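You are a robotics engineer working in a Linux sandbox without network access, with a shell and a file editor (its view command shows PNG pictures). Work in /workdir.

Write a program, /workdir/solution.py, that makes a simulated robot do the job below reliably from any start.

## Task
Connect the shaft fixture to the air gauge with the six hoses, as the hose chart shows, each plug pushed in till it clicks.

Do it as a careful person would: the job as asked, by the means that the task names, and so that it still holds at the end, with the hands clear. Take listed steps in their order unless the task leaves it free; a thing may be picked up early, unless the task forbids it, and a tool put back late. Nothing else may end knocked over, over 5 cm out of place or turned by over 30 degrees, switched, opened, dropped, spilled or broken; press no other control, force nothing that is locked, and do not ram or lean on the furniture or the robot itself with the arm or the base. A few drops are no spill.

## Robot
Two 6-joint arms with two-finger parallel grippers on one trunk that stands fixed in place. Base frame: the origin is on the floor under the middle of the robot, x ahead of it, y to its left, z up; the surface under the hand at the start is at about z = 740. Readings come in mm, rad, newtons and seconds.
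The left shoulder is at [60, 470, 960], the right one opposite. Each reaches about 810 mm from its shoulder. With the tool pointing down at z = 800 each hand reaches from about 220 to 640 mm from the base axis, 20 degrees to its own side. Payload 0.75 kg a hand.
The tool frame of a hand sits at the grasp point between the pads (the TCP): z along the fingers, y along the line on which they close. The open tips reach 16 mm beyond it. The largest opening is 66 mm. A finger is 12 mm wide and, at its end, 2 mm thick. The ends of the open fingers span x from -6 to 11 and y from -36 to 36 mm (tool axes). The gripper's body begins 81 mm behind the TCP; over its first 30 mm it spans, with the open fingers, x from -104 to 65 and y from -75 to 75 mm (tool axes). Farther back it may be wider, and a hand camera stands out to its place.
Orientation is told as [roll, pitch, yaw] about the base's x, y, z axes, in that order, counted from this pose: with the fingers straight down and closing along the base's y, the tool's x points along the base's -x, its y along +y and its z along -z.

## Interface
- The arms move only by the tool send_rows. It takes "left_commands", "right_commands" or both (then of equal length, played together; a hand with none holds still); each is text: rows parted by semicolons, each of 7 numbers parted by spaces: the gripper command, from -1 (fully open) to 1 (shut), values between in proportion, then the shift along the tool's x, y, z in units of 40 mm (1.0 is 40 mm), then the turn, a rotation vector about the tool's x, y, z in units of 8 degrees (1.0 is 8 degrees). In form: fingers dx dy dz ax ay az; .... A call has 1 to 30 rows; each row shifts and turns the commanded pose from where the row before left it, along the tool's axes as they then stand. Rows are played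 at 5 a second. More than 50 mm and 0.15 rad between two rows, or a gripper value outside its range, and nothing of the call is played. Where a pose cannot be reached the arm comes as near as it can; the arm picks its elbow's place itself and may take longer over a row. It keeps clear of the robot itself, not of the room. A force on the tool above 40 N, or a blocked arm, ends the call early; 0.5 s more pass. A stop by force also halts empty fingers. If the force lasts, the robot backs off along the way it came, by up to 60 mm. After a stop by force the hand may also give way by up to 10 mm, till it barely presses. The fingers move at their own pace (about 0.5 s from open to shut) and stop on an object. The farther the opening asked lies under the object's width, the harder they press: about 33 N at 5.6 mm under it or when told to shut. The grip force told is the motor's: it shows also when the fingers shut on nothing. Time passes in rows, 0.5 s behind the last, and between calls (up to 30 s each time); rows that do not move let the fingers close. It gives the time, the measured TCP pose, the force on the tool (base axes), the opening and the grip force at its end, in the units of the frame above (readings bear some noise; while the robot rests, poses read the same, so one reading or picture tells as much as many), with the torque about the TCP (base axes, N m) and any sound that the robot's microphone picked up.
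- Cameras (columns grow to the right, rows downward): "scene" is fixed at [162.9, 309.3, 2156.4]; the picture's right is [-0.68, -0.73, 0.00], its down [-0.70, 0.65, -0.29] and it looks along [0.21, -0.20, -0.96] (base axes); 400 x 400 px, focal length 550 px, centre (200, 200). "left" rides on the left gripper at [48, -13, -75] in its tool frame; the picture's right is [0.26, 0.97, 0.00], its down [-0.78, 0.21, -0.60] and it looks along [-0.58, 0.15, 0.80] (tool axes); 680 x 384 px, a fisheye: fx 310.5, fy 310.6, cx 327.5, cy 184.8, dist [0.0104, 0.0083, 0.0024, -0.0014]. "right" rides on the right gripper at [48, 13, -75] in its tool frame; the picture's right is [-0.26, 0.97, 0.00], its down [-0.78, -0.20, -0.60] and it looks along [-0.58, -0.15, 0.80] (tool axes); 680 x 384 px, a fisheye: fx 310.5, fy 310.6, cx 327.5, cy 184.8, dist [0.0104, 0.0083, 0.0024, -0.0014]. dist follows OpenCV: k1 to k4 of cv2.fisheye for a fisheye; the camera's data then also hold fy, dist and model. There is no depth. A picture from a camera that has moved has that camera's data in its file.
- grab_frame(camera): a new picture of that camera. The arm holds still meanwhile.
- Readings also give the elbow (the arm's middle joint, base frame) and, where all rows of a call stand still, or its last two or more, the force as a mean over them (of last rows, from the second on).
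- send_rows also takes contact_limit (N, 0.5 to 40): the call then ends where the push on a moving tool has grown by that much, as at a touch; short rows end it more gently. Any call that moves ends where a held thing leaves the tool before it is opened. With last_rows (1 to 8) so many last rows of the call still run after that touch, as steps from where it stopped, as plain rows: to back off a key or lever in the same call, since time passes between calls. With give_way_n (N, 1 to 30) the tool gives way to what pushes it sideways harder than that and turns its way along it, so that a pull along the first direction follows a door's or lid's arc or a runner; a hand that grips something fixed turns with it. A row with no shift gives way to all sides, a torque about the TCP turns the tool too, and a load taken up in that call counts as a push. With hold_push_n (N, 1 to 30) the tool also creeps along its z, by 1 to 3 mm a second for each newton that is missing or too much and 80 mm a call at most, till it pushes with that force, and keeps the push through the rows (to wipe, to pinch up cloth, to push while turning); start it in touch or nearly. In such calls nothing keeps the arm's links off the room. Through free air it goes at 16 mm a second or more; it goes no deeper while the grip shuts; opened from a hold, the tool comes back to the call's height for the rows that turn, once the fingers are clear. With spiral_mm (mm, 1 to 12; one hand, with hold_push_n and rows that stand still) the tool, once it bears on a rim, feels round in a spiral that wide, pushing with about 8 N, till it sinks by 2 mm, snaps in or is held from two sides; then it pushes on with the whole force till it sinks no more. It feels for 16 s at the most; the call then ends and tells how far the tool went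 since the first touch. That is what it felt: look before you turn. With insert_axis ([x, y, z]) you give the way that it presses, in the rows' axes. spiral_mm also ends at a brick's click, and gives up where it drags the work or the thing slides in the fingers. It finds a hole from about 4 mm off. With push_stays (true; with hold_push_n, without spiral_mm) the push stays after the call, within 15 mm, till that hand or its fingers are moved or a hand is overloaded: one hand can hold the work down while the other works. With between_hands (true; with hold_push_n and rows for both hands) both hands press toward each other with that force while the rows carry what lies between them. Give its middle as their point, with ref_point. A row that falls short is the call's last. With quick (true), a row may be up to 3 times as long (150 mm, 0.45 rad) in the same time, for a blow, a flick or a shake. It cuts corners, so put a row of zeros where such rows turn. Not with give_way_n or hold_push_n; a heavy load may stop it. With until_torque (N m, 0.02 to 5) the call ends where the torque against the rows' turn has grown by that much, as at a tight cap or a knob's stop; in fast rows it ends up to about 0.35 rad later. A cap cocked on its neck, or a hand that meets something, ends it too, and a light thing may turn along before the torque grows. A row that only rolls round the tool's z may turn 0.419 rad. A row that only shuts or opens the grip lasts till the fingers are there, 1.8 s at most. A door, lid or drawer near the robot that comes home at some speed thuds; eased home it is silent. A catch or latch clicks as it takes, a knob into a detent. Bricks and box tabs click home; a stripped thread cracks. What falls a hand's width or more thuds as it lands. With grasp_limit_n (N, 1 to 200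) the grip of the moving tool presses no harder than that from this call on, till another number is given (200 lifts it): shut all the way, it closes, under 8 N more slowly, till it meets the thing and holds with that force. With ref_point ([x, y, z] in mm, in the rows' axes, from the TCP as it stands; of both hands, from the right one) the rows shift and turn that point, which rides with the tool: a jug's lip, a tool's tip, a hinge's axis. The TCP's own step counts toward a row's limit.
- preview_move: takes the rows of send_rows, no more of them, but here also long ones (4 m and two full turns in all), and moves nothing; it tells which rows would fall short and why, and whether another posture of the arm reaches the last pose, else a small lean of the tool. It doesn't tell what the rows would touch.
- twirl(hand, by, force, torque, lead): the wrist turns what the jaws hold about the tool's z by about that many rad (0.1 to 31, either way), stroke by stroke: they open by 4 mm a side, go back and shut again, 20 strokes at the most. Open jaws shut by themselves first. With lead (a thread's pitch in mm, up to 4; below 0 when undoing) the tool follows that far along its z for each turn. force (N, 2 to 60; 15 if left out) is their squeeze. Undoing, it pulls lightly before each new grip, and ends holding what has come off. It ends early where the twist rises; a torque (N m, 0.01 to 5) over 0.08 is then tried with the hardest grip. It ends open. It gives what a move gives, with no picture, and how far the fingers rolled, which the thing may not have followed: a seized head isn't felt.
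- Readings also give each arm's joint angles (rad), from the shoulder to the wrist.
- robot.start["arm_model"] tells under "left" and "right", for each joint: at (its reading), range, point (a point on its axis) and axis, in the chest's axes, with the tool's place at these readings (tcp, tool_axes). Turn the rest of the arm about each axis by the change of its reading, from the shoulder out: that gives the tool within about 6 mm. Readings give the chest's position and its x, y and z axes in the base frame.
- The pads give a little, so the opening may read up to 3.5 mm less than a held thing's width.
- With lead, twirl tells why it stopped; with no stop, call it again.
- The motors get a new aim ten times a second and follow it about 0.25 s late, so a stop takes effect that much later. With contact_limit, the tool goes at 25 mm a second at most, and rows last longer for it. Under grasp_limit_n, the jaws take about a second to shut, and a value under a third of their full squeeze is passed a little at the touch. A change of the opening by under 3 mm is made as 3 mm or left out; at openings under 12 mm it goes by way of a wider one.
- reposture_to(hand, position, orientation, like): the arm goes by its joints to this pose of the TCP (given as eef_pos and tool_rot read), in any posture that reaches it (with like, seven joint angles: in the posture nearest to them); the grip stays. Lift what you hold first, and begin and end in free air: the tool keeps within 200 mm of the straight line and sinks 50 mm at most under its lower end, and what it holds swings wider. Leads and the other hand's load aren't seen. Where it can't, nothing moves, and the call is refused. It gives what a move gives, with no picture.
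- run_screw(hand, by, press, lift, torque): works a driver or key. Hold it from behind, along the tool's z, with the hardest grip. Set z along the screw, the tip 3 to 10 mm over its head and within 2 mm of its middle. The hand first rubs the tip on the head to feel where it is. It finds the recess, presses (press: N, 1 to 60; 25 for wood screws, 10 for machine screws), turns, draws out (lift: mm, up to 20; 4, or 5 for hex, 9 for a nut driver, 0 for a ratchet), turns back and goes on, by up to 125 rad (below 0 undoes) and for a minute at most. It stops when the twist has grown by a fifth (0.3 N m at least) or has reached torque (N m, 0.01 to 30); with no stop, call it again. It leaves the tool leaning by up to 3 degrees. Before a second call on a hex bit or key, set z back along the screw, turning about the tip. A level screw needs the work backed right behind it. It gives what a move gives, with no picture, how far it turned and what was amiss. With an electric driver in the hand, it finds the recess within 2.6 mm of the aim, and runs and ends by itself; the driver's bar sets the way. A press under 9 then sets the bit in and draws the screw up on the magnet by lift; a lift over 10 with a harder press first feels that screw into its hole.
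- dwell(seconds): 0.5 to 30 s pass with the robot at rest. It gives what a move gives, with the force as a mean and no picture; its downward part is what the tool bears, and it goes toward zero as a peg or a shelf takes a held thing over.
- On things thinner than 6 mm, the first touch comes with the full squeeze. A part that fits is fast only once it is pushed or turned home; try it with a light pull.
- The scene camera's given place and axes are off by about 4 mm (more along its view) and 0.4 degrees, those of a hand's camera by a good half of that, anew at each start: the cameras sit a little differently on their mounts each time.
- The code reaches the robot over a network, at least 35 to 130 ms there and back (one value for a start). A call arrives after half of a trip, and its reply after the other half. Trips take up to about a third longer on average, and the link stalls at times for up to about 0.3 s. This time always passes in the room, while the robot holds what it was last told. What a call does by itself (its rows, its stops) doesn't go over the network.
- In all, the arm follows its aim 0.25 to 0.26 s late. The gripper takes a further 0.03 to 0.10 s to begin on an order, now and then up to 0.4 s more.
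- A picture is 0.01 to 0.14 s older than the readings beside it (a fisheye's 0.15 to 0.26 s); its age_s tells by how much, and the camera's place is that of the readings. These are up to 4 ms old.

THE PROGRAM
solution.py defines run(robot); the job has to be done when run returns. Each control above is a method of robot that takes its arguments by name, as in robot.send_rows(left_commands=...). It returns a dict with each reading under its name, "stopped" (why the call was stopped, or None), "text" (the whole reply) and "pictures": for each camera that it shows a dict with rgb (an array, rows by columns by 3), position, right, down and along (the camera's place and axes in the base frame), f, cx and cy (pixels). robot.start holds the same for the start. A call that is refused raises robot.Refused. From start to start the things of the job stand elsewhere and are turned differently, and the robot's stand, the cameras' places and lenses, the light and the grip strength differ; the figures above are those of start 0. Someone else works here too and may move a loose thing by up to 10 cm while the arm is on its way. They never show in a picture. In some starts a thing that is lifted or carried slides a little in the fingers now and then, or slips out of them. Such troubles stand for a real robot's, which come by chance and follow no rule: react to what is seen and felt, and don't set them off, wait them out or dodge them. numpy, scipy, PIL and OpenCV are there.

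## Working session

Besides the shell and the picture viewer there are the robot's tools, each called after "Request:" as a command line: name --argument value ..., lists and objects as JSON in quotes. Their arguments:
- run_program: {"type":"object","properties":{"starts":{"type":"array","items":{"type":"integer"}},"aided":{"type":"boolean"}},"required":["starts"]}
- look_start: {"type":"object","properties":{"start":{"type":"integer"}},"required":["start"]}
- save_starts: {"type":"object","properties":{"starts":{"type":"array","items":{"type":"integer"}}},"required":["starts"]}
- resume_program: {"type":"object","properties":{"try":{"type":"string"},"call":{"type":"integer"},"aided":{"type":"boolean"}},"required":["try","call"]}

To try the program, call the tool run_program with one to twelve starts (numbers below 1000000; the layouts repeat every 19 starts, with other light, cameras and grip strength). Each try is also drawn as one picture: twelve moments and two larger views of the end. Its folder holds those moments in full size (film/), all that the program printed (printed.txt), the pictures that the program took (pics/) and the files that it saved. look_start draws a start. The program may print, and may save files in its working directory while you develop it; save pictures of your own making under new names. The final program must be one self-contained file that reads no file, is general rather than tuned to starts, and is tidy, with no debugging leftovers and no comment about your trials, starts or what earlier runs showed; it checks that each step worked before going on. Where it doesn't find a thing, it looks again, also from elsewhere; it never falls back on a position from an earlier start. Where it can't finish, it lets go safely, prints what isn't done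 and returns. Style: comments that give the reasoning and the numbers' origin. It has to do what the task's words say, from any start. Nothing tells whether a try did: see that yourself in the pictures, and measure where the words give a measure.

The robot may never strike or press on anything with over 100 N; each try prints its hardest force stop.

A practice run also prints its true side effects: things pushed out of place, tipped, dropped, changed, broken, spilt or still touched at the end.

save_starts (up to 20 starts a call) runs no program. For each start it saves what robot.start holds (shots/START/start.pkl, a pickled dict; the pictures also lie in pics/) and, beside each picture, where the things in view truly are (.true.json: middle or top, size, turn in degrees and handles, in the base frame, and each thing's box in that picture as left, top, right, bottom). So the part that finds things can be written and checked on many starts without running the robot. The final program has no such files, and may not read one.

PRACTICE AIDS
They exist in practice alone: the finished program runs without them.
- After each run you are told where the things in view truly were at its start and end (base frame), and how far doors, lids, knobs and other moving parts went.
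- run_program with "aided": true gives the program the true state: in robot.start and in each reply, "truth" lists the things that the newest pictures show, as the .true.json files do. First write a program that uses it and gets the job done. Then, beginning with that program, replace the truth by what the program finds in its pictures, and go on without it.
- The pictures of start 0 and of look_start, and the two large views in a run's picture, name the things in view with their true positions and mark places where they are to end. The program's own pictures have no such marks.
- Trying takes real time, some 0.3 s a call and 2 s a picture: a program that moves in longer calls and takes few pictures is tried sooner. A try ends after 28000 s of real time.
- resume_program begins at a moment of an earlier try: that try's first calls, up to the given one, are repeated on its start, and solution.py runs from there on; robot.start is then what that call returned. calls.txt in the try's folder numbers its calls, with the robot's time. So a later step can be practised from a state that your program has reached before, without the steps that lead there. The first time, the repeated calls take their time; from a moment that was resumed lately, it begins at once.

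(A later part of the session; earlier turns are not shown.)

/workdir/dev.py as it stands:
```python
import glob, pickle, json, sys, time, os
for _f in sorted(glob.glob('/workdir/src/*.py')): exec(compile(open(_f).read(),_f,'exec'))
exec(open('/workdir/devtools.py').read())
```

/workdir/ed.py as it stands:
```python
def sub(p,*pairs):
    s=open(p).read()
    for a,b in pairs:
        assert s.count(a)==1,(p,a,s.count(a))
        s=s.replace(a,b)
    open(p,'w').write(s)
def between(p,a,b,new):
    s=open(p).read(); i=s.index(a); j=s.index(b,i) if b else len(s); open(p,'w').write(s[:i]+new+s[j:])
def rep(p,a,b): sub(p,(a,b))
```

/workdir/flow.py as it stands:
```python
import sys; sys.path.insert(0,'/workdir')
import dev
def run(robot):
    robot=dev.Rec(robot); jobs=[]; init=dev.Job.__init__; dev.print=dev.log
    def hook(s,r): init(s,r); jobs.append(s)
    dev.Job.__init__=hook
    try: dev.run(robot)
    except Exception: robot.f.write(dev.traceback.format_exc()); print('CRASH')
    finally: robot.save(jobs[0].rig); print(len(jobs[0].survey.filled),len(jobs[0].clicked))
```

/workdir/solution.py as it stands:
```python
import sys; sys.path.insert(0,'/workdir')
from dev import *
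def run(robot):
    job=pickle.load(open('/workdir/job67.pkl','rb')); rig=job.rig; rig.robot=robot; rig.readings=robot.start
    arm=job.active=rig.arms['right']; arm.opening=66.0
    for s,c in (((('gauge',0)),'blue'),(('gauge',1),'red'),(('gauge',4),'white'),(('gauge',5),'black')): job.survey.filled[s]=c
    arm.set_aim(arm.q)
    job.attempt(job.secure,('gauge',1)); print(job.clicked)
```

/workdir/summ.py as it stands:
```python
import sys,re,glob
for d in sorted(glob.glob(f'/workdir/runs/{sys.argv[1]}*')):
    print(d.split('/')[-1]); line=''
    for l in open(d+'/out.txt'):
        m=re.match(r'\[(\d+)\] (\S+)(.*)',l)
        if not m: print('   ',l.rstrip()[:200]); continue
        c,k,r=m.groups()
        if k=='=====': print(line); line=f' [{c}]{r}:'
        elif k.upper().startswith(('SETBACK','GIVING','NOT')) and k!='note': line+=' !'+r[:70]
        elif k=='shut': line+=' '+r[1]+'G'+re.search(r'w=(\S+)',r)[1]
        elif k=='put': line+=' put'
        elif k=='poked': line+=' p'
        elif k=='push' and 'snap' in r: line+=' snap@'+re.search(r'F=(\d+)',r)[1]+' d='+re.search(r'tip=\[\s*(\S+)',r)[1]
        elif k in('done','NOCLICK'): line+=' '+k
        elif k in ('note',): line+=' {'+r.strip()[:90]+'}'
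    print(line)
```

Request:
resume_program --try "030_start67" --call 647

```text
start 67: the program ran to its end; ended at 1294 s after 83 calls; force stops 2, the hardest at 44 N; side effects: none; picture: runs/033_start67/film.png
truly, at the start (base frame, mm): red air hose middle [299.0, 34.0, 746.0]; red hose plug middle [417.0, 103.0, 747.0], turned 18.0 degrees; red hose plug middle [426.0, 46.0, 747.0], turned 23.0 degrees; blue air hose middle [276.0, -209.0, 746.0]; blue hose plug middle [375.0, -120.0, 747.0], turned 29.0 degrees; blue hose plug middle [405.0, -176.0, 747.0], turned 26.0 degrees; yellow air hose middle [362.0, 208.0, 743.0]; yellow hose plug middle [484.0, 258.0, 747.0], turned -169.0 degrees; yellow hose plug middle [494.0, 203.0, 747.0], turned -170.0 degrees; green air hose middle [387.0, -482.0, 743.0]; green hose plug middle [485.0, -393.0, 747.0], turned -141.0 degrees; green hose plug middle [513.0, -441.0, 747.0], turned -156.0 degrees; black air hose middle [332.0, 44.0, 745.0]; black hose plug middle [451.0, -12.0, 747.0], turned 139.0 degrees; black hose plug middle [418.0, -56.0, 747.0], turned 69.0 degrees; white air hose middle [335.0, -213.0, 744.0]
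truly, at the end (base frame, mm): red air hose middle [476.0, -43.0, 792.0]; red hose plug middle [522.0, 112.0, 785.0], turned -87.0 degrees; red hose plug middle [523.0, -176.0, 785.0], turned 88.0 degrees; blue air hose middle [478.0, -29.0, 765.0]; blue hose plug middle [524.0, 79.0, 785.0], turned 92.0 degrees; blue hose plug middle [524.0, -143.0, 784.0], turned -153.0 degrees; yellow air hose middle [362.0, 208.0, 743.0]; yellow hose plug middle [484.0, 258.0, 747.0], turned -169.0 degrees; yellow hose plug middle [494.0, 203.0, 747.0], turned -170.0 degrees; green air hose middle [387.0, -482.0, 743.0]; green hose plug middle [485.0, -393.0, 747.0], turned -141.0 degrees; green hose plug middle [513.0, -441.0, 747.0], turned -156.0 degrees; black air hose middle [449.0, -172.0, 770.0]; black hose plug middle [524.0, -24.0, 785.0], turned 93.0 degrees; black hose plug middle [522.0, -313.0, 785.0], turned -92.0 degrees; white air hose middle [471.0, -126.0, 760.0]
h r t=1180 F=15 side=0.0 lift=-1.2 tip=[ 6.   4.5 -0.8] F=[-14.0, 2.2, -0.3] w=12.5 
push r t=1182 F=20 side=0.0 lift=-1.5 tip=[ 6.3  4.2 -0.7] F=[-15.3, 6.0, 0.0] w=12.5 
push r t=1185 F=24 side=0.0 lift=-1.9 tip=[ 7.4  3.6 -0.8] F=[-19.6, 4.2, -4.0] w=12.5 
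push r t=1188 F=27 side=0.7 lift=-2.0 tip=[ 7.9  3.5 -0.2] F=[-22.2, 1.9, -2.6] w=12.5 
push r t=1191 F=30 side=2.5 lift=-2.7 tip=[10.6  2.8  1. ] F=[-28.9, -1.6, -3.7] w=12.8 
push r t=1194 F=32 side=3.7 lift=-3.7 tip=[14.2  2.2  1.5] F=[-19.9, 3.6, -4.4] w=12.8 
push r t=1196 F=0 side=0.0 lift=0.0 tip=[14.   1.8  1.9] F=[-2.8, -1.8, -0.7] w=12.8 
NOCLICK r t=1196 socket=2 tip=[14.   1.8  1.9] F=[-2.8, -1.8, -0.7] w=12.8 
depth r t=1202 socket=2 depth=7.3 strength=0.62 F=[-5.5, -3.5, 1.3] w=65.9 
NOCLICK r t=1210 socket=2 tip=[2.4 4.4 2.2] F=[-16.6, -10.0, 11.8] w=21.1 
boot r t=1224 point=-17 tip=[ 6.4  2.7 -0.1] F=[5.6, 6.2, 0.5] w=12.5 
push r t=1227 F=9 side=0.0 lift=-0.9 tip=[ 6.6  3.  -0.3] F=[-8.8, -0.1, -0.8] w=12.5 
push r t=1230 F=15 side=0.0 lift=-1.4 tip=[6.9 2.9 0.1] F=[-11.1, 3.3, -0.1] w=12.5 
push r t=1233 F=20 side=0.0 lift=-2.2 tip=[ 7.8  3.  -0. ] F=[-20.8, 1.1, 0.2] w=12.5 
push r t=1236 F=24 side=0.0 lift=-2.6 tip=[9.8 2.7 0.2] F=[-20.0, 3.2, -2.4] w=12.8 
push r t=1239 F=27 side=0.7 lift=-3.1 tip=[12.8  2.3  0.3] F=[-28.4, -1.0, -1.1] w=12.8 
push r t=1242 F=30 side=2.5 lift=-3.5 tip=[16.4  2.   0. ] F=[-27.5, -1.2, -1.1] w=12.8 
push r t=1245 F=32 side=3.7 lift=-3.6 tip=[19.7  1.1  0.2] F=[-27.9, -0.6, -0.2] w=12.8 
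push r t=1246 F=0 side=0.0 lift=-0.0 tip=[19.3  0.9  1.4] F=[-4.3, -4.1, 3.8] w=12.8 
NOCLICK r t=1246 socket=2 tip=[19.3  0.9  1.4] F=[-4.3, -4.1, 3.8] w=12.8 
depth r t=1253 socket=2 depth=11.9 strength=0.66 F=[-6.7, -5.4, -0.1] w=65.6 
NOCLICK r t=1261 socket=2 tip=[7.  2.5 2.6] F=[-14.1, -7.8, 11.1] w=21.8 
boot r t=1274 point=-17 tip=[ 8.6  1.5 -2.8] F=[4.7, 6.0, 0.8] w=10.6 
push r t=1277 F=9 side=0.0 lift=0.9 tip=[ 8.7  1.5 -2.3] F=[-9.5, 0.0, -1.0] w=10.6 
push r t=1280 F=15 side=0.0 lift=0.5 tip=[ 9.1  1.6 -3. ] F=[-11.2, 6.0, -2.1] w=10.6 
push r t=1283 F=20 side=0.0 lift=0.4 tip=[ 9.5  1.9 -2.8] F=[-16.4, 6.4, -3.7] w=10.6 
push r t=1286 F=24 side=0.0 lift=0.3 tip=[10.1  1.7 -2.6] F=[-18.9, 4.5, -4.3] w=10.6 snap
push r t=1288 F=0 side=0.0 lift=0.0 tip=[ 9.8  1.2 -2. ] F=[4.7, 2.4, 0.0] w=10.6 
done r t=1288 socket=2 tip=[ 9.8  1.2 -2. ] F=[4.7, 2.4, 0.0] w=10.6 
depth r t=1294 socket=2 depth=11.7 strength=0.69 F=[-7.9, -3.9, -1.0] w=65.9 
{('gauge', 1)}
```

```bash
cd /workdir && cp solution.py t_seat67.py && cp old/solution_030.py solution.py && head -12 runs/033_start67/printed.txt | cut -c1-160; ls runs | tail -4; sed -n '/def seat/,/def depth_in/p' src/50_handling.py
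```

```text
depth r t=1150 socket=2 depth=8.1 strength=0.58 F=[-6.0, -3.9, 0.0] w=65.6 
depth r t=1152 socket=2 depth=6.7 strength=0.61 F=[-7.9, -5.1, -1.3] w=65.6 
NOCLICK r t=1160 socket=2 tip=[0.9 3.1 3.6] F=[-18.8, -10.8, 13.8] w=21.1 
boot r t=1174 point=-17 tip=[ 5.2  4.2 -0.5] F=[6.1, 5.9, 0.4] w=12.5 
push r t=1176 F=9 side=0.0 lift=-0.6 tip=[ 5.5  4.7 -0.5] F=[-6.1, 5.0, -0.3] w=12.5 
push r t=1180 F=15 side=0.0 lift=-1.2 tip=[ 6.   4.5 -0.8] F=[-14.0, 2.2, -0.3] w=12.5 
push r t=1182 F=20 side=0.0 lift=-1.5 tip=[ 6.3  4.2 -0.7] F=[-15.3, 6.0, 0.0] w=12.5 
push r t=1185 F=24 side=0.0 lift=-1.9 tip=[ 7.4  3.6 -0.8] F=[-19.6, 4.2, -4.0] w=12.5 
push r t=1188 F=27 side=0.7 lift=-2.0 tip=[ 7.9  3.5 -0.2] F=[-22.2, 1.9, -2.6] w=12.5 
push r t=1191 F=30 side=2.5 lift=-2.7 tip=[10.6  2.8  1. ] F=[-28.9, -1.6, -3.7] w=12.8 
push r t=1194 F=32 side=3.7 lift=-3.7 tip=[14.2  2.2  1.5] F=[-19.9, 3.6, -4.4] w=12.8 
push r t=1196 F=0 side=0.0 lift=0.0 tip=[14.   1.8  1.9] F=[-2.8, -1.8, -0.7] w=12.8 
030_start69
030_start71
031_start67
033_start67
    def seat(self, arm, socket, depth):
        """Push a plug home by its boot, where the fingers bear on a cone and can't slide off. A taut
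        hose bends right behind the boot and holds them up; then they come down farther forward."""
        self.use(arm)
        clicks = self.rig.clicks
        for point, run_up in ((-25, 5), (-17, 0), (GRIP_POINT, 0)):
            way = Insertion(arm, Hold.nominal(25, point=point, z=8), socket)
            try:
                if self.regrip(way.pose(depth - run_up), way.pose(depth)):
                    trace("boot", arm, point=point, tip=way.tip())
                    return way.push_home((9, 15, 20, 24, 27, 30, 32, 34), slide=-point / 2 + 1)
            finally:
                if self.rig.clicks > clicks:
                    self.clicked.add(socket)
                trace("done" if socket in self.clicked else "NOCLICK", arm, socket=label(socket), tip=way.tip())
                self.let_go(22.0)

    def regrip(self, landing, pose):
        """Come down astride a plug that sticks in a socket, and grip it; tells whether that worked."""
        arm = self.active
        arm.opening = 22.0
        self.travel(backed_off(landing, 36), rest=2)
        for back in (24, 12, 0):
            arm.creep(backed_off(landing, back), free=back > 12)
        arm.creep(pose, free=False)
        if not is_near(arm.pose(), pose, 5, 8):
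            return False
        arm.grip(0.0, rest=5)
        return 6.5 < arm.reading("width") < 16

    def depth_in(self, socket):
```

```bash
cd /workdir && python - <<'E'
from ed import *
sub('src/50_handling.py',("((-25, 5), (-17, 0), (GRIP_POINT, 0))","((-25, 5), (-21, 0), (-17, 0), (GRIP_POINT, 0))"))
E
sed -i "s/^def run(robot):/def run(robot):\n    robot=Rec(robot)/" t_seat67.py; cp t_seat67.py solution.py
```

```text
(no output)
```

Request:
resume_program --try "030_start67" --call 647

```text
start 67: the program ran to its end; ended at 1204 s after 32 calls; force stops 0; side effects: none; picture: runs/034_start67/film.png
truly, at the start (base frame, mm): red air hose middle [299.0, 34.0, 746.0]; red hose plug middle [417.0, 103.0, 747.0], turned 18.0 degrees; red hose plug middle [426.0, 46.0, 747.0], turned 23.0 degrees; blue air hose middle [276.0, -209.0, 746.0]; blue hose plug middle [375.0, -120.0, 747.0], turned 29.0 degrees; blue hose plug middle [405.0, -176.0, 747.0], turned 26.0 degrees; yellow air hose middle [362.0, 208.0, 743.0]; yellow hose plug middle [484.0, 258.0, 747.0], turned -169.0 degrees; yellow hose plug middle [494.0, 203.0, 747.0], turned -170.0 degrees; green air hose middle [387.0, -482.0, 743.0]; green hose plug middle [485.0, -393.0, 747.0], turned -141.0 degrees; green hose plug middle [513.0, -441.0, 747.0], turned -156.0 degrees; black air hose middle [332.0, 44.0, 745.0]; black hose plug middle [451.0, -12.0, 747.0], turned 139.0 degrees; black hose plug middle [418.0, -56.0, 747.0], turned 69.0 degrees; white air hose middle [335.0, -213.0, 744.0]
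truly, at the end (base frame, mm): red air hose middle [475.0, -43.0, 792.0]; red hose plug middle [522.0, 112.0, 785.0], turned -87.0 degrees; red hose plug middle [524.0, -176.0, 785.0], turned 87.0 degrees; blue air hose middle [478.0, -28.0, 765.0]; blue hose plug middle [524.0, 79.0, 785.0], turned 92.0 degrees; blue hose plug middle [524.0, -143.0, 785.0], turned -147.0 degrees; yellow air hose middle [362.0, 208.0, 743.0]; yellow hose plug middle [484.0, 258.0, 747.0], turned -169.0 degrees; yellow hose plug middle [494.0, 203.0, 747.0], turned -170.0 degrees; green air hose middle [387.0, -482.0, 743.0]; green hose plug middle [485.0, -393.0, 747.0], turned -141.0 degrees; green hose plug middle [513.0, -441.0, 747.0], turned -156.0 degrees; black air hose middle [449.0, -173.0, 770.0]; black hose plug middle [524.0, -24.0, 785.0], turned 93.0 degrees; black hose plug middle [522.0, -313.0, 785.0], turned -92.0 degrees; white air hose middle [471.0, -126.0, 760.0]
{('gauge', 1)}
```

```bash
cd /workdir && cp old/solution_030.py solution.py; d=$(ls -d runs/03*_start67 | tail -1); cut -c1-130 $d/out.txt
```

```text
[3] depth r t=1150 socket=2 depth=7.0 strength=0.57 F=[-5.6, -4.0, -0.9] w=65.6 
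[5] depth r t=1152 socket=2 depth=6.7 strength=0.61 F=[-8.5, -4.3, 0.0] w=65.6 
[10] NOCLICK r t=1160 socket=2 tip=[1.7 4.  2.7] F=[-19.3, -9.9, 13.8] w=21.1 
[19] boot r t=1174 point=-21 tip=[6.4 3.2 0. ] F=[6.8, 6.5, 0.4] w=10.6 
[20] push r t=1177 F=9 side=0.0 lift=-1.0 tip=[ 6.9  3.2 -0.1] F=[-9.4, 1.9, 1.7] w=10.6 
[21] push r t=1180 F=15 side=0.0 lift=-1.6 tip=[ 6.9  3.1 -0.5] F=[-15.6, 0.9, -0.3] w=10.6 
[22] push r t=1183 F=20 side=0.0 lift=-1.8 tip=[ 7.5  2.9 -0.2] F=[-19.0, 3.3, 0.7] w=10.6 
[23] push r t=1186 F=24 side=0.0 lift=-2.4 tip=[ 8.9  2.9 -0.6] F=[-22.6, 4.6, 0.6] w=10.6 
[24] push r t=1189 F=27 side=0.7 lift=-2.4 tip=[10.   2.3  0.7] F=[-27.9, 0.6, -0.3] w=10.6 
[25] push r t=1192 F=30 side=2.5 lift=-3.6 tip=[12.4  2.1  0.7] F=[-27.5, 0.1, -2.1] w=10.6 
[26] push r t=1195 F=32 side=3.7 lift=-3.9 tip=[14.4  2.   0.5] F=[-26.3, 1.0, -0.7] w=10.6 snap
[27] push r t=1196 F=0 side=0.0 lift=0.0 tip=[13.8  1.4  0.8] F=[-2.7, -0.9, 0.9] w=10.6 
[27] done r t=1196 socket=2 tip=[13.8  1.4  0.8] F=[-2.7, -0.9, 0.9] w=10.6 
[32] depth r t=1203 socket=2 depth=12.1 strength=0.71 F=[-7.5, -4.5, -0.8] w=65.9 
```

```bash
cd /workdir && cp flow.py solution.py
```

```text
(no output)
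```

Request:
run_program --starts '[86,105,124,143,88,107,90,109,76,73,79,75]'

```text
start 86: the program ran to its end; ended at 1417 s after 780 calls; force stops 0; side effects: none; picture: runs/035_start86/film.png
truly, at the start (base frame, mm): red air hose middle [299.0, 34.0, 746.0]; red hose plug middle [417.0, 103.0, 747.0], turned 18.0 degrees; red hose plug middle [426.0, 46.0, 747.0], turned 23.0 degrees; blue air hose middle [276.0, -209.0, 746.0]; blue hose plug middle [375.0, -120.0, 747.0], turned 29.0 degrees; blue hose plug middle [405.0, -176.0, 747.0], turned 26.0 degrees; yellow air hose middle [362.0, 208.0, 743.0]; yellow hose plug middle [484.0, 258.0, 747.0], turned -169.0 degrees; yellow hose plug middle [494.0, 203.0, 747.0], turned -170.0 degrees; green air hose middle [387.0, -482.0, 743.0]; green hose plug middle [485.0, -393.0, 747.0], turned -141.0 degrees; green hose plug middle [513.0, -441.0, 747.0], turned -156.0 degrees; black air hose middle [332.0, 44.0, 745.0]; black hose plug middle [451.0, -12.0, 747.0], turned 139.0 degrees; black hose plug middle [418.0, -56.0, 747.0], turned 69.0 degrees; white air hose middle [335.0, -213.0, 744.0]
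truly, at the end (base frame, mm): red air hose middle [459.0, -51.0, 785.0]; red hose plug middle [524.0, 112.0, 785.0], turned 93.0 degrees; red hose plug middle [523.0, -176.0, 785.0], turned -91.0 degrees; blue air hose middle [473.0, -52.0, 777.0]; blue hose plug middle [524.0, 79.0, 785.0], turned -175.0 degrees; blue hose plug middle [524.0, -143.0, 785.0], turned 124.0 degrees; yellow air hose middle [419.0, -101.0, 767.0]; yellow hose plug middle [523.0, 45.0, 785.0], turned 90.0 degrees; yellow hose plug middle [523.0, -245.0, 785.0], turned -93.0 degrees; green air hose middle [424.0, -100.0, 772.0]; green hose plug middle [524.0, -211.0, 785.0], turned -90.0 degrees; green hose plug middle [523.0, 11.0, 785.0], turned 82.0 degrees; black air hose middle [459.0, -155.0, 778.0]; black hose plug middle [523.0, -24.0, 785.0], turned 95.0 degrees; black hose plug middle [524.0, -313.0, 785.0], turned 120.0 degrees; white air hose middle [471.0, -150.0, 778.0]
12 12

start 105: the program ran to its end; ended at 2234 s after 1238 calls; force stops 14, the hardest at 64 N; side effects: none; picture: runs/035_start105/film.png
truly, at the start (base frame, mm): red air hose middle [299.0, 34.0, 746.0]; red hose plug middle [417.0, 103.0, 747.0], turned 18.0 degrees; red hose plug middle [426.0, 46.0, 747.0], turned 23.0 degrees; blue air hose middle [276.0, -209.0, 746.0]; blue hose plug middle [375.0, -120.0, 747.0], turned 29.0 degrees; blue hose plug middle [405.0, -176.0, 747.0], turned 26.0 degrees; yellow air hose middle [362.0, 208.0, 743.0]; yellow hose plug middle [484.0, 258.0, 747.0], turned -169.0 degrees; yellow hose plug middle [494.0, 203.0, 747.0], turned -170.0 degrees; green air hose middle [387.0, -482.0, 743.0]; green hose plug middle [485.0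, -393.0, 747.0], turned -141.0 degrees; green hose plug middle [513.0, -441.0, 747.0], turned -156.0 degrees; black air hose middle [332.0, 44.0, 745.0]; black hose plug middle [451.0, -12.0, 747.0], turned 139.0 degrees; black hose plug middle [418.0, -56.0, 747.0], turned 69.0 degrees; white air hose middle [335.0, -213.0, 744.0]
truly, at the end (base frame, mm): red air hose middle [441.0, -40.0, 777.0]; red hose plug middle [523.0, 112.0, 785.0], turned 126.0 degrees; red hose plug middle [522.0, -177.0, 785.0], turned 139.0 degrees; blue air hose middle [413.0, -28.0, 760.0]; blue hose plug middle [522.0, 79.0, 785.0], turned -127.0 degrees; blue hose plug middle [524.0, -143.0, 785.0], turned -142.0 degrees; yellow air hose middle [440.0, -84.0, 779.0]; yellow hose plug middle [524.0, 45.0, 785.0], turned 104.0 degrees; yellow hose plug middle [524.0, -245.0, 785.0], turned 91.0 degrees; green air hose middle [443.0, -71.0, 794.0]; green hose plug middle [524.0, -211.0, 785.0], turned -86.0 degrees; green hose plug middle [523.0, 11.0, 785.0], turned -96.0 degrees; black air hose middle [446.0, -141.0, 782.0]; black hose plug middle [522.0, -313.0, 785.0], turned -93.0 degrees; black hose plug middle [523.0, -23.0, 785.0], turned -89.0 degrees; white air hose middle [461.0, -135.0, 773.0]
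12 12

start 124: the program ran to its end; ended at 1409 s after 770 calls; force stops 0; side effects: none; picture: runs/035_start124/film.png
truly, at the start (base frame, mm): red air hose middle [299.0, 34.0, 746.0]; red hose plug middle [417.0, 103.0, 747.0], turned 18.0 degrees; red hose plug middle [426.0, 46.0, 747.0], turned 23.0 degrees; blue air hose middle [276.0, -209.0, 746.0]; blue hose plug middle [375.0, -120.0, 747.0], turned 29.0 degrees; blue hose plug middle [405.0, -176.0, 747.0], turned 26.0 degrees; yellow air hose middle [362.0, 208.0, 743.0]; yellow hose plug middle [484.0, 258.0, 747.0], turned -169.0 degrees; yellow hose plug middle [494.0, 203.0, 747.0], turned -170.0 degrees; green air hose middle [387.0, -482.0, 743.0]; green hose plug middle [485.0, -393.0, 747.0], turned -141.0 degrees; green hose plug middle [513.0, -441.0, 747.0], turned -156.0 degrees; black air hose middle [332.0, 44.0, 745.0]; black hose plug middle [451.0, -12.0, 747.0], turned 139.0 degrees; black hose plug middle [418.0, -56.0, 747.0], turned 69.0 degrees; white air hose middle [335.0, -213.0, 744.0]
truly, at the end (base frame, mm): red air hose middle [468.0, -53.0, 779.0]; red hose plug middle [524.0, 112.0, 785.0], turned 94.0 degrees; red hose plug middle [523.0, -176.0, 785.0], turned 88.0 degrees; blue air hose middle [482.0, -58.0, 777.0]; blue hose plug middle [523.0, 78.0, 785.0], turned -115.0 degrees; blue hose plug middle [523.0, -143.0, 785.0], turned 107.0 degrees; yellow air hose middle [419.0, -100.0, 766.0]; yellow hose plug middle [524.0, 44.0, 785.0], turned 96.0 degrees; yellow hose plug middle [523.0, -245.0, 785.0], turned 93.0 degrees; green air hose middle [423.0, -100.0, 771.0]; green hose plug middle [523.0, -211.0, 785.0], turned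 -120.0 degrees; green hose plug middle [524.0, 11.0, 785.0], turned -87.0 degrees; black air hose middle [439.0, -158.0, 768.0]; black hose plug middle [524.0, -23.0, 784.0], turned 95.0 degrees; black hose plug middle [523.0, -313.0, 785.0], turned 83.0 degrees; white air hose middle [452.0, -158.0, 770.0]
12 12

start 143: the program ran to its end; ended at 1473 s after 820 calls; force stops 0; side effects: none; picture: runs/035_start143/film.png
truly, at the start (base frame, mm): red air hose middle [299.0, 34.0, 746.0]; red hose plug middle [417.0, 103.0, 747.0], turned 18.0 degrees; red hose plug middle [426.0, 46.0, 747.0], turned 23.0 degrees; blue air hose middle [276.0, -209.0, 746.0]; blue hose plug middle [375.0, -120.0, 747.0], turned 29.0 degrees; blue hose plug middle [405.0, -176.0, 747.0], turned 26.0 degrees; yellow air hose middle [362.0, 208.0, 743.0]; yellow hose plug middle [484.0, 258.0, 747.0], turned -169.0 degrees; yellow hose plug middle [494.0, 203.0, 747.0], turned -170.0 degrees; green air hose middle [387.0, -482.0, 743.0]; green hose plug middle [485.0, -393.0, 747.0], turned -141.0 degrees; green hose plug middle [513.0, -441.0, 747.0], turned -156.0 degrees; black air hose middle [332.0, 44.0, 745.0]; black hose plug middle [451.0, -12.0, 747.0], turned 139.0 degrees; black hose plug middle [418.0, -56.0, 747.0], turned 69.0 degrees; white air hose middle [335.0, -213.0, 744.0]
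truly, at the end (base frame, mm): red air hose middle [483.0, -58.0, 786.0]; red hose plug middle [524.0, 112.0, 785.0], turned 93.0 degrees; red hose plug middle [524.0, -177.0, 785.0], turned 90.0 degrees; blue air hose middle [475.0, -40.0, 773.0]; blue hose plug middle [523.0, 79.0, 785.0], turned -165.0 degrees; blue hose plug middle [523.0, -143.0, 784.0], turned 103.0 degrees; yellow air hose middle [420.0, -100.0, 764.0]; yellow hose plug middle [523.0, 44.0, 785.0], turned -90.0 degrees; yellow hose plug middle [523.0, -245.0, 785.0], turned 90.0 degrees; green air hose middle [423.0, -102.0, 772.0]; green hose plug middle [524.0, -211.0, 785.0], turned -96.0 degrees; green hose plug middle [524.0, 11.0, 786.0], turned 80.0 degrees; black air hose middle [465.0, -151.0, 781.0]; black hose plug middle [524.0, -23.0, 785.0], turned -92.0 degrees; black hose plug middle [523.0, -313.0, 785.0], turned -96.0 degrees; white air hose middle [454.0, -127.0, 766.0]
12 12

start 88: the program ran to its end; ended at 3488 s after 1897 calls; force stops 1, the hardest at 44 N; side effects: none; picture: runs/035_start88/film.png
truly, at the start (base frame, mm): red air hose middle [339.0, 138.0, 743.0]; red hose plug middle [466.0, 101.0, 747.0], turned 160.0 degrees; red hose plug middle [439.0, 52.0, 747.0], turned 147.0 degrees; blue air hose middle [285.0, -137.0, 747.0]; blue hose plug middle [424.0, -117.0, 747.0], turned 5.0 degrees; blue hose plug middle [401.0, -178.0, 748.0], turned 8.0 degrees; yellow air hose middle [404.0, 254.0, 743.0]; yellow hose plug middle [533.0, 285.0, 747.0], turned -178.0 degrees; yellow hose plug middle [534.0, 229.0, 747.0], turned -179.0 degrees; green air hose middle [447.0, -360.0, 743.0]; green hose plug middle [575.0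, -396.0, 747.0], turned 160.0 degrees; green hose plug middle [548.0, -445.0, 747.0], turned 147.0 degrees; black air hose middle [361.0, -127.0, 746.0]; black hose plug middle [478.0, -65.0, 747.0], turned -78.0 degrees; black hose plug middle [493.0, -120.0, 747.0], turned -89.0 degrees; white air hose middle [320.0, -168.0, 748.0]
truly, at the end (base frame, mm): red air hose middle [426.0, -29.0, 766.0]; red hose plug middle [523.0, 112.0, 785.0], turned 148.0 degrees; red hose plug middle [523.0, -178.0, 785.0], turned -168.0 degrees; blue air hose middle [425.0, -42.0, 767.0]; blue hose plug middle [524.0, 78.0, 785.0], turned 93.0 degrees; blue hose plug middle [524.0, -143.0, 785.0], turned 82.0 degrees; yellow air hose middle [418.0, -99.0, 771.0]; yellow hose plug middle [523.0, 44.0, 785.0], turned 99.0 degrees; yellow hose plug middle [524.0, -245.0, 785.0], turned 90.0 degrees; green air hose middle [425.0, -101.0, 772.0]; green hose plug middle [524.0, -211.0, 785.0], turned 91.0 degrees; green hose plug middle [524.0, 10.0, 785.0], turned -91.0 degrees; black air hose middle [436.0, -78.0, 761.0]; black hose plug middle [541.0, -101.0, 749.0], turned 129.0 degrees; black hose plug middle [523.0, -23.0, 785.0], turned 91.0 degrees; white air hose middle [424.0, -137.0, 762.0]
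11 11

start 107: the program ran to its end; ended at 1248 s after 685 calls; force stops 0; side effects: none; picture: runs/035_start107/film.png
truly, at the start (base frame, mm): red air hose middle [339.0, 138.0, 743.0]; red hose plug middle [466.0, 101.0, 747.0], turned 160.0 degrees; red hose plug middle [439.0, 52.0, 747.0], turned 147.0 degrees; blue air hose middle [285.0, -137.0, 747.0]; blue hose plug middle [424.0, -117.0, 747.0], turned 5.0 degrees; blue hose plug middle [401.0, -178.0, 748.0], turned 8.0 degrees; yellow air hose middle [404.0, 254.0, 743.0]; yellow hose plug middle [533.0, 285.0, 747.0], turned -178.0 degrees; yellow hose plug middle [534.0, 229.0, 747.0], turned -179.0 degrees; green air hose middle [447.0, -360.0, 743.0]; green hose plug middle [575.0, -396.0, 747.0], turned 160.0 degrees; green hose plug middle [548.0, -445.0, 747.0], turned 147.0 degrees; black air hose middle [361.0, -127.0, 746.0]; black hose plug middle [478.0, -65.0, 747.0], turned -78.0 degrees; black hose plug middle [493.0, -120.0, 747.0], turned -89.0 degrees; white air hose middle [320.0, -168.0, 748.0]
truly, at the end (base frame, mm): red air hose middle [422.0, -28.0, 766.0]; red hose plug middle [524.0, 112.0, 785.0], turned 158.0 degrees; red hose plug middle [524.0, -177.0, 785.0], turned -172.0 degrees; blue air hose middle [420.0, -60.0, 769.0]; blue hose plug middle [524.0, 78.0, 785.0], turned -102.0 degrees; blue hose plug middle [524.0, -143.0, 785.0], turned -146.0 degrees; yellow air hose middle [416.0, -100.0, 773.0]; yellow hose plug middle [524.0, 44.0, 785.0], turned 99.0 degrees; yellow hose plug middle [524.0, -245.0, 785.0], turned -144.0 degrees; green air hose middle [413.0, -110.0, 787.0]; green hose plug middle [524.0, -211.0, 785.0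], turned 89.0 degrees; green hose plug middle [523.0, 10.0, 785.0], turned -86.0 degrees; black air hose middle [433.0, -162.0, 771.0]; black hose plug middle [523.0, -24.0, 785.0], turned 86.0 degrees; black hose plug middle [524.0, -313.0, 785.0], turned 88.0 degrees; white air hose middle [411.0, -180.0, 768.0]
12 12

start 90: the program ran to its end; ended at 2734 s after 1559 calls; force stops 0; side effects: none; picture: runs/035_start90/film.png
truly, at the start (base frame, mm): red air hose middle [299.0, 1.0, 746.0]; red hose plug middle [401.0, 83.0, 747.0], turned -43.0 degrees; red hose plug middle [427.0, 37.0, 747.0], turned 29.0 degrees; blue air hose middle [282.0, -209.0, 743.0]; blue hose plug middle [403.0, -158.0, 747.0], turned -164.0 degrees; blue hose plug middle [416.0, -213.0, 747.0], turned 176.0 degrees; yellow air hose middle [337.0, 188.0, 743.0]; yellow hose plug middle [469.0, 197.0, 747.0], turned 173.0 degrees; yellow hose plug middle [461.0, 142.0, 747.0], turned 172.0 degrees; green air hose middle [278.0, -446.0, 743.0]; green hose plug middle [389.0, -373.0, 747.0], turned -151.0 degrees; green hose plug middle [409.0, -426.0, 747.0], turned -165.0 degrees; black air hose middle [301.0, -9.0, 744.0]; black hose plug middle [436.0, -17.0, 747.0], turned 159.0 degrees; black hose plug middle [415.0, -72.0, 747.0], turned -3.0 degrees; white air hose middle [357.0, -295.0, 743.0]
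truly, at the end (base frame, mm): red air hose middle [423.0, -41.0, 764.0]; red hose plug middle [523.0, 112.0, 785.0], turned 155.0 degrees; red hose plug middle [524.0, -177.0, 785.0], turned -92.0 degrees; blue air hose middle [408.0, -32.0, 761.0]; blue hose plug middle [524.0, 79.0, 785.0], turned -91.0 degrees; blue hose plug middle [524.0, -143.0, 785.0], turned -155.0 degrees; yellow air hose middle [340.0, -42.0, 754.0]; yellow hose plug middle [523.0, 44.0, 785.0], turned 96.0 degrees; yellow hose plug middle [265.0, -238.0, 747.0], turned -166.0 degrees; green air hose middle [348.0, -278.0, 754.0]; green hose plug middle [524.0, -211.0, 784.0], turned -94.0 degrees; green hose plug middle [302.0, -467.0, 747.0], turned 167.0 degrees; black air hose middle [420.0, -164.0, 765.0]; black hose plug middle [524.0, -24.0, 785.0], turned -94.0 degrees; black hose plug middle [524.0, -313.0, 785.0], turned -139.0 degrees; white air hose middle [409.0, -174.0, 761.0]
CRASH
10 10

start 109: the program ran to its end; ended at 1066 s after 581 calls; force stops 0; side effects: none; picture: runs/035_start109/film.png
truly, at the start (base frame, mm): red air hose middle [299.0, 1.0, 746.0]; red hose plug middle [401.0, 83.0, 747.0], turned -43.0 degrees; red hose plug middle [427.0, 37.0, 747.0], turned 29.0 degrees; blue air hose middle [282.0, -209.0, 743.0]; blue hose plug middle [403.0, -158.0, 747.0], turned -164.0 degrees; blue hose plug middle [416.0, -213.0, 747.0], turned 176.0 degrees; yellow air hose middle [337.0, 188.0, 743.0]; yellow hose plug middle [469.0, 197.0, 747.0], turned 173.0 degrees; yellow hose plug middle [461.0, 142.0, 747.0], turned 172.0 degrees; green air hose middle [278.0, -446.0, 743.0]; green hose plug middle [389.0, -373.0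, 747.0], turned -151.0 degrees; green hose plug middle [409.0, -426.0, 747.0], turned -165.0 degrees; black air hose middle [301.0, -9.0, 744.0]; black hose plug middle [436.0, -17.0, 747.0], turned 159.0 degrees; black hose plug middle [415.0, -72.0, 747.0], turned -3.0 degrees; white air hose middle [357.0, -295.0, 743.0]
truly, at the end (base frame, mm): red air hose middle [421.0, -35.0, 765.0]; red hose plug middle [524.0, 112.0, 785.0], turned 92.0 degrees; red hose plug middle [523.0, -177.0, 785.0], turned -102.0 degrees; blue air hose middle [408.0, -33.0, 762.0]; blue hose plug middle [524.0, 78.0, 785.0], turned -91.0 degrees; blue hose plug middle [524.0, -143.0, 785.0], turned -111.0 degrees; yellow air hose middle [419.0, -100.0, 768.0]; yellow hose plug middle [524.0, 44.0, 785.0], turned 94.0 degrees; yellow hose plug middle [524.0, -245.0, 785.0], turned -68.0 degrees; green air hose middle [419.0, -103.0, 782.0]; green hose plug middle [524.0, -211.0, 785.0], turned 90.0 degrees; green hose plug middle [524.0, 11.0, 786.0], turned -79.0 degrees; black air hose middle [419.0, -165.0, 767.0]; black hose plug middle [523.0, -24.0, 785.0], turned -95.0 degrees; black hose plug middle [524.0, -313.0, 785.0], turned -92.0 degrees; white air hose middle [408.0, -174.0, 762.0]
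12 12

start 76: the program ran to its end; ended at 2543 s after 1490 calls; force stops 47, the hardest at 168 N; side effects: none; picture: runs/035_start76/film.png
truly, at the start (base frame, mm): red air hose middle [270.0, 98.0, 743.0]; red hose plug middle [402.0, 96.0, 747.0], turned 176.0 degrees; red hose plug middle [389.0, 42.0, 747.0], turned 162.0 degrees; blue air hose middle [292.0, -97.0, 747.0]; blue hose plug middle [425.0, -127.0, 747.0], turned -23.0 degrees; blue hose plug middle [393.0, -174.0, 747.0], turned 98.0 degrees; yellow air hose middle [427.0, 235.0, 743.0]; yellow hose plug middle [551.0, 281.0, 747.0], turned -171.0 degrees; yellow hose plug middle [559.0, 225.0, 747.0], turned -172.0 degrees; green air hose middle [428.0, -361.0, 743.0]; green hose plug middle [557.0, -391.0, 747.0], turned 159.0 degrees; green hose plug middle [533.0, -442.0, 747.0], turned 145.0 degrees; black air hose middle [338.0, -85.0, 744.0]; black hose plug middle [446.0, -9.0, 747.0], turned 123.0 degrees; black hose plug middle [469.0, -61.0, 747.0], turned 134.0 degrees; white air hose middle [331.0, -269.0, 743.0]
truly, at the end (base frame, mm): red air hose middle [421.0, -26.0, 763.0]; red hose plug middle [524.0, 112.0, 785.0], turned 112.0 degrees; red hose plug middle [523.0, -177.0, 785.0], turned 96.0 degrees; blue air hose middle [452.0, -82.0, 774.0]; blue hose plug middle [524.0, 79.0, 785.0], turned 98.0 degrees; blue hose plug middle [524.0, -143.0, 784.0], turned -121.0 degrees; yellow air hose middle [432.0, -113.0, 778.0]; yellow hose plug middle [523.0, 44.0, 785.0], turned -85.0 degrees; yellow hose plug middle [523.0, -245.0, 785.0], turned 92.0 degrees; green air hose middle [424.0, -102.0, 785.0]; green hose plug middle [524.0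, -211.0, 785.0], turned 89.0 degrees; green hose plug middle [523.0, 10.0, 785.0], turned -89.0 degrees; black air hose middle [421.0, -168.0, 762.0]; black hose plug middle [524.0, -23.0, 785.0], turned -104.0 degrees; black hose plug middle [523.0, -313.0, 786.0], turned 69.0 degrees; white air hose middle [447.0, -217.0, 789.0]
12 12

start 73: the program ran to its end; ended at 1087 s after 630 calls; force stops 0; side effects: none; picture: runs/035_start73/film.png
truly, at the start (base frame, mm): red air hose middle [283.0, 64.0, 744.0]; red hose plug middle [401.0, 119.0, 747.0], turned 119.0 degrees; red hose plug middle [416.0, 66.0, 747.0], turned 170.0 degrees; blue air hose middle [273.0, -102.0, 743.0]; blue hose plug middle [397.0, -147.0, 747.0], turned 157.0 degrees; blue hose plug middle [367.0, -195.0, 747.0], turned 144.0 degrees; yellow air hose middle [358.0, 164.0, 743.0]; yellow hose plug middle [480.0, 216.0, 747.0], turned -169.0 degrees; yellow hose plug middle [490.0, 161.0, 747.0], turned -168.0 degrees; green air hose middle [298.0, -396.0, 743.0]; green hose plug middle [431.0, -376.0, 747.0], turned -165.0 degrees; green hose plug middle [422.0, -430.0, 747.0], turned -175.0 degrees; black air hose middle [288.0, 12.0, 745.0]; black hose plug middle [415.0, -22.0, 747.0], turned -35.0 degrees; black hose plug middle [391.0, -71.0, 747.0], turned -159.0 degrees; white air hose middle [318.0, -272.0, 743.0]
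truly, at the end (base frame, mm): red air hose middle [421.0, -34.0, 764.0]; red hose plug middle [524.0, 113.0, 785.0], turned 115.0 degrees; red hose plug middle [524.0, -177.0, 785.0], turned 90.0 degrees; blue air hose middle [408.0, -34.0, 760.0]; blue hose plug middle [523.0, 79.0, 785.0], turned 123.0 degrees; blue hose plug middle [524.0, -143.0, 785.0], turned -118.0 degrees; yellow air hose middle [418.0, -100.0, 772.0]; yellow hose plug middle [524.0, 45.0, 785.0], turned 94.0 degrees; yellow hose plug middle [524.0, -245.0, 785.0], turned -91.0 degrees; green air hose middle [425.0, -98.0, 775.0]; green hose plug middle [523.0, -211.0, 785.0], turned -92.0 degrees; green hose plug middle [523.0, 11.0, 786.0], turned -87.0 degrees; black air hose middle [419.0, -167.0, 764.0]; black hose plug middle [524.0, -23.0, 785.0], turned -95.0 degrees; black hose plug middle [523.0, -313.0, 785.0], turned 90.0 degrees; white air hose middle [407.0, -168.0, 762.0]
12 12

start 79: the program ran to its end; ended at 1321 s after 770 calls; force stops 0; side effects: none; picture: runs/035_start79/film.png
truly, at the start (base frame, mm): red air hose middle [309.0, 53.0, 743.0]; red hose plug middle [436.0, 86.0, 747.0], turned -169.0 degrees; red hose plug middle [439.0, 30.0, 747.0], turned 178.0 degrees; blue air hose middle [317.0, -95.0, 746.0]; blue hose plug middle [435.0, -146.0, 747.0], turned -98.0 degrees; blue hose plug middle [411.0, -194.0, 747.0], turned -139.0 degrees; yellow air hose middle [320.0, 311.0, 743.0]; yellow hose plug middle [443.0, 264.0, 747.0], turned 148.0 degrees; yellow hose plug middle [413.0, 217.0, 747.0], turned 146.0 degrees; green air hose middle [352.0, -399.0, 743.0]; green hose plug middle [481.0, -370.0, 747.0], turned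 -171.0 degrees; green hose plug middle [481.0, -426.0, 747.0], turned 174.0 degrees; black air hose middle [329.0, -53.0, 744.0]; black hose plug middle [453.0, -7.0, 747.0], turned 110.0 degrees; black hose plug middle [461.0, -62.0, 747.0], turned 102.0 degrees; white air hose middle [288.0, -267.0, 743.0]
truly, at the end (base frame, mm): red air hose middle [425.0, -52.0, 765.0]; red hose plug middle [524.0, 112.0, 785.0], turned -90.0 degrees; red hose plug middle [523.0, -177.0, 784.0], turned 93.0 degrees; blue air hose middle [408.0, -32.0, 762.0]; blue hose plug middle [524.0, 78.0, 785.0], turned -91.0 degrees; blue hose plug middle [523.0, -143.0, 784.0], turned 122.0 degrees; yellow air hose middle [418.0, -101.0, 772.0]; yellow hose plug middle [524.0, 44.0, 785.0], turned 99.0 degrees; yellow hose plug middle [524.0, -245.0, 785.0], turned 89.0 degrees; green air hose middle [424.0, -101.0, 774.0]; green hose plug middle [524.0, -211.0, 785.0], turned -100.0 degrees; green hose plug middle [523.0, 11.0, 785.0], turned 90.0 degrees; black air hose middle [429.0, -144.0, 768.0]; black hose plug middle [523.0, -23.0, 785.0], turned -107.0 degrees; black hose plug middle [524.0, -313.0, 785.0], turned -94.0 degrees; white air hose middle [416.0, -186.0, 762.0]
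12 12

start 75: the program ran to its end; ended at 1144 s after 641 calls; force stops 0; side effects: none; picture: runs/035_start75/film.png
truly, at the start (base frame, mm): red air hose middle [288.0, 161.0, 743.0]; red hose plug middle [416.0, 129.0, 747.0], turned 163.0 degrees; red hose plug middle [391.0, 79.0, 747.0], turned 145.0 degrees; blue air hose middle [293.0, -84.0, 743.0]; blue hose plug middle [419.0, -124.0, 747.0], turned 160.0 degrees; blue hose plug middle [392.0, -173.0, 747.0], turned 146.0 degrees; yellow air hose middle [376.0, 239.0, 743.0]; yellow hose plug middle [500.0, 285.0, 747.0], turned -171.0 degrees; yellow hose plug middle [508.0, 229.0, 747.0], turned -172.0 degrees; green air hose middle [286.0, -448.0, 743.0]; green hose plug middle [390.0, -366.0, 747.0], turned -104.0 degrees; green hose plug middle [414.0, -416.0, 747.0], turned -160.0 degrees; black air hose middle [335.0, 67.0, 745.0]; black hose plug middle [463.0, 25.0, 747.0], turned -173.0 degrees; black hose plug middle [431.0, -21.0, 747.0], turned 142.0 degrees; white air hose middle [328.0, -358.0, 743.0]
truly, at the end (base frame, mm): red air hose middle [419.0, -35.0, 766.0]; red hose plug middle [523.0, 112.0, 785.0], turned 116.0 degrees; red hose plug middle [523.0, -177.0, 785.0], turned -125.0 degrees; blue air hose middle [408.0, -32.0, 760.0]; blue hose plug middle [524.0, 79.0, 785.0], turned 93.0 degrees; blue hose plug middle [524.0, -143.0, 785.0], turned -100.0 degrees; yellow air hose middle [418.0, -97.0, 771.0]; yellow hose plug middle [524.0, 45.0, 785.0], turned 93.0 degrees; yellow hose plug middle [523.0, -245.0, 785.0], turned -95.0 degrees; green air hose middle [413.0, -106.0, 781.0]; green hose plug middle [524.0, -211.0, 785.0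], turned 90.0 degrees; green hose plug middle [524.0, 11.0, 785.0], turned 89.0 degrees; black air hose middle [419.0, -166.0, 768.0]; black hose plug middle [524.0, -23.0, 785.0], turned 94.0 degrees; black hose plug middle [524.0, -313.0, 785.0], turned 89.0 degrees; white air hose middle [408.0, -163.0, 762.0]
12 12
```

```bash
cd /workdir && cp old/solution_030.py solution.py; python summ.py 035_start76 | cut -c1-230 | head -60
```

```text
035_start76
 {calibrated left fixture 6 0.5} {calibrated right gauge 6 0.5} {calibrated right fixture 2 0.7} {chart [0, 1, 2, 3, 4, 5] [1, 0, 3, 2, 5, 4] 1.47 0.72 5} {chart [0, 1, 2, 3, 4, 5] [1, 0, 3, 2, 5, 4] 3.23 1.83 5} {order ['blu', 'r
 [66] blue: {B [422, -131] -23} rG14.6 put
 [85] blue: {B [366, -6] 21} lG14.4 p snap@29 d=15.4 done
 [125] blue: {1 [384, -184] -51} rG14.6 p snap@23 d=15.4 done {order ['red', 'whi', 'bla', 'yel', 'gre'] 1.9}
 [162] red: {A [401, 92] -12} lG14.4 p snap@27 d=15.8 done
 [197] red: {2 [403, 16] -47} rG8.8 ! the fingers did not close on the red plug.
 [218] red: {2 [412, 14] -57} rG3.2 ! the fingers did not close on the red plug.
 [235] red: {2 [436, 32] -45} {tug [418, 50] -48} lG3.2
 [255] red: {2 [341, 1] -61} rG14.4 p ! at socket 2: stopped in row 7 (right hand): the arm was blocked; the  NOCLICK done ! stopped in row 7 (right hand): the arm was blocked; the commanded pos {order ['whi', 'bla', 'yel', 'gre']
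 [316] white: {5 [454, -303] -1} ! something is in the fingers' way.
 [329] white: {5 [455, -303] -1} rG14.6 p snap@23 d=15. done
 [375] white: {F [474, -235] 7} rG14.4 p snap@23 d=17.4 done {order ['bla', 'yel', 'gre'] 0.8}
 [411] black: {E [436, -33] 49} rG14.4 ! the plug in the hand does not look black. put
 [432] black: {E [457, 27] 42} rG14.4 p snap@23 d=15.7 done
 [462] black: {6 [488, -119] 43} {tug [440, -156] 34} rG5.8
 [478] black: {6 [495, -130] 18} {tug [403, -156] 0} rG4.0
 [494] black: {6 [435, -140] 17} rG1.2 ! the fingers did not close on the black plug.
 [513] black: {6 [442, -145] 18} rG14.4 ! stopped in row 10 (right hand): the force on the tool passed its limi put
 [535] black: {6 [445, -224] -35} {tug [424, -210] -32} ! something is in the fingers' way.
 [550] black: {6 [442, -225] -37} ! something is in the fingers' way.
 [560] black: {6 [426, -244] -49} ! something is in the fingers' way.
 [570] black: {6 [411, -258] -54} {tug [397, -237] -54} ! something is in the fingers' way.
 [581] black: {6 [411, -258] -56} ! something is in the fingers' way.
 [597] black: {6 [398, -267] -62} ! something is in the fingers' way.
 [613] black: {6 [387, -273] -65} {tug [376, -250] -62} ! something is in the fingers' way.
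 [624] black: {6 [386, -273] -67} ! something is in the fingers' way. {order ['yel', 'gre'] 0.1}
 [640] yellow: {4 [561, 218] 8} lG14.4 put
 [667] yellow: {4 [401, -57] -79} ! something is in the fingers' way.
 [684] yellow: {4 [400, -55] -74} ! something is in the fingers' way.
 [706] yellow: {4 [369, -67] -96} {tug [373, -22] -90} ! something is in the fingers' way.
 [721] yellow: {4 [384, -68] -99} ! something is in the fingers' way.
 [737] yellow: {4 [388, -66] -91} ! something is in the fingers' way.
 [757] yellow: {4 [358, -71] -101} {tug [369, -27] -101} ! something is in the fingers' way.
 [772] yellow: {4 [355, -74] -110} ! the yellow plug is not where it was.
 [786] yellow: {4 [354, -74] -109} ! the yellow plug is not where it was.
 [799] yellow: {4 [355, -74] -109} {tug [376, -2] -97} ! something is in the fingers' way.
 [814] yellow: {4 [360, -65] -118} ! something is in the fingers' way.
 [834] yellow: {4 [341, -65] -122} ! the yellow plug has moved out of reach.
 [843] yellow: {4 [340, -65] -124} {tug [380, 5] -109} lG4.0 ! stopped in row 9 (left hand): the force on the tool passed its limit 
 [864] yellow: {4 [391, -35] -70} ! something is in the fingers' way. {order ['gre'] 0}
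 [883] green: {3 [549, -398] -27} ! stopped in row 3 (right hand): the force on the tool passed its limit
 [892] green: ! stopped in row 3 (right hand): the force on the tool passed its limit
 [895] green: ! stopped in row 3 (right hand): the force on the tool passed its limit
 [898] green: ! stopped in row 3 (right hand): the force on the tool passed its limit
 [901] green: ! stopped in row 3 (right hand): the force on the tool passed its limit
 [903] green: {3 [549, -398] -26} {tug [526, -387] -26} ! stopped in row 4 (right hand): the force on the tool passed its limit
 [913] green: ! stopped in row 2 (right hand): the force on the tool passed its limit
 [915] green: ! stopped in row 2 (right hand): the force on the tool passed its limit
 [917] green: ! stopped in row 2 (right hand): the force on the tool passed its limit
 [919] green: ! stopped in row 2 (right hand): the force on the tool passed its limit
 [921] green: ! stopped in row 2 (right hand): the force on the tool passed its limit
 [923] green: ! stopped in row 2 (right hand): the force on the tool passed its limit
 [925] green: ! stopped in row 2 (right hand): the force on the tool passed its limit
 [927] green: ! stopped in row 3 (right hand): the force on the tool passed its limit
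 [929] check: ! stopped in row 3 (right hand): the force on the tool passed its limit ! stopped in row 3 (right hand): the force on the tool passed its limit ! stopped in row 2 (right hand): the force on the tool passed its limit 
 [944] black: {REFUSED} ! stopped in row 3 (right hand): the force on the tool passed its limit
 [946] black: ! stopped in row 9 (right hand): the force on the tool passed its limit
 [948] black: ! stopped in row 8 (right hand): the force on the tool passed its limit
 [950] black: {6 [378, -232] -71} ! something is in the fingers' way.
```

```bash
cd /workdir && grep -o "^\[[0-9]*\].*passed its limit at [0-9]* N" runs/035_start76/out.txt | sed 's/stopped in //; s/the force on the tool passed its limit at//; s/Setback//' | tr '\n' ';' | cut -c1-2500; echo; tail -22 runs/035_start90/out.txt | cut -c1-170
```

```text
[529] : row 10 (right hand):  40 N;[862] : row 9 (left hand):  41 N;[891] : row 3 (right hand):  98 N;[894] : row 3 (right hand):  53 N;[897] : row 3 (right hand):  53 N;[900] : row 3 (right hand):  74 N;[903] : row 3 (right hand):  44 N;[911] : row 4 (right hand):  57 N;[915] : row 2 (right hand):  62 N;[917] : row 2 (right hand):  74 N;[919] : row 2 (right hand):  59 N;[921] : row 2 (right hand):  51 N;[923] : row 2 (right hand):  52 N;[925] : row 2 (right hand):  50 N;[927] : row 2 (right hand):  52 N;[929] : row 3 (right hand):  65 N;[931] : row 3 (right hand):  40 N;[933] : row 3 (right hand):  40 N;[935] : row 2 (right hand):  51 N;[936] : row 2 (right hand):  168 N;[937] : row 2 (right hand):  157 N;[940] : row 18 (right hand):  40 N;[943] : row 3 (right hand):  49 N;[945] : row 3 (right hand):  43 N;[948] : row 9 (right hand):  49 N;[950] : row 8 (right hand):  40 N;

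    ~~~~~~~~~~~^^
  File "/workdir/src/60_job.py", line 205, in review
    self.attempt(self.secure, socket)
    ~~~~~~~~~~~~^^^^^^^^^^^^^^^^^^^^^
  File "/workdir/src/60_job.py", line 27, in attempt
    step(*arguments)
    ~~~~^^^^^^^^^^^^
  File "/workdir/src/60_job.py", line 184, in secure
    depth = self.depth_in(socket)
  File "/workdir/src/50_handling.py", line 342, in depth_in
    self.travel(pose, rest=3)
    ~~~~~~~~~~~^^^^^^^^^^^^^^
  File "/workdir/src/50_handling.py", line 66, in travel
    arm.move(*best, step=35 if hold is None else 22, rest=rest, free=hold is None)
    ~~~~~~~~^^^^^^^^^^^^^^^^^^^^^^^^^^^^^^^^^^^^^^^^^^^^^^^^^^^^^^^^^^^^^^^^^^^^^^
  File "/workdir/src/30_arm.py", line 142, in move
    self._learn(q, 0 * way)
    ~~~~~~~~~~~^^^^^^^^^^^^
  File "/workdir/src/30_arm.py", line 156, in _learn
    miss = np.clip(goal - self.solve(*self.pose()), -0.008, 0.008)
                   ~~~~~^~~~~~~~~~~~~~~~~~~~~~~~~~
TypeError: unsupported operand type(s) for -: 'float' and 'NoneType'
```

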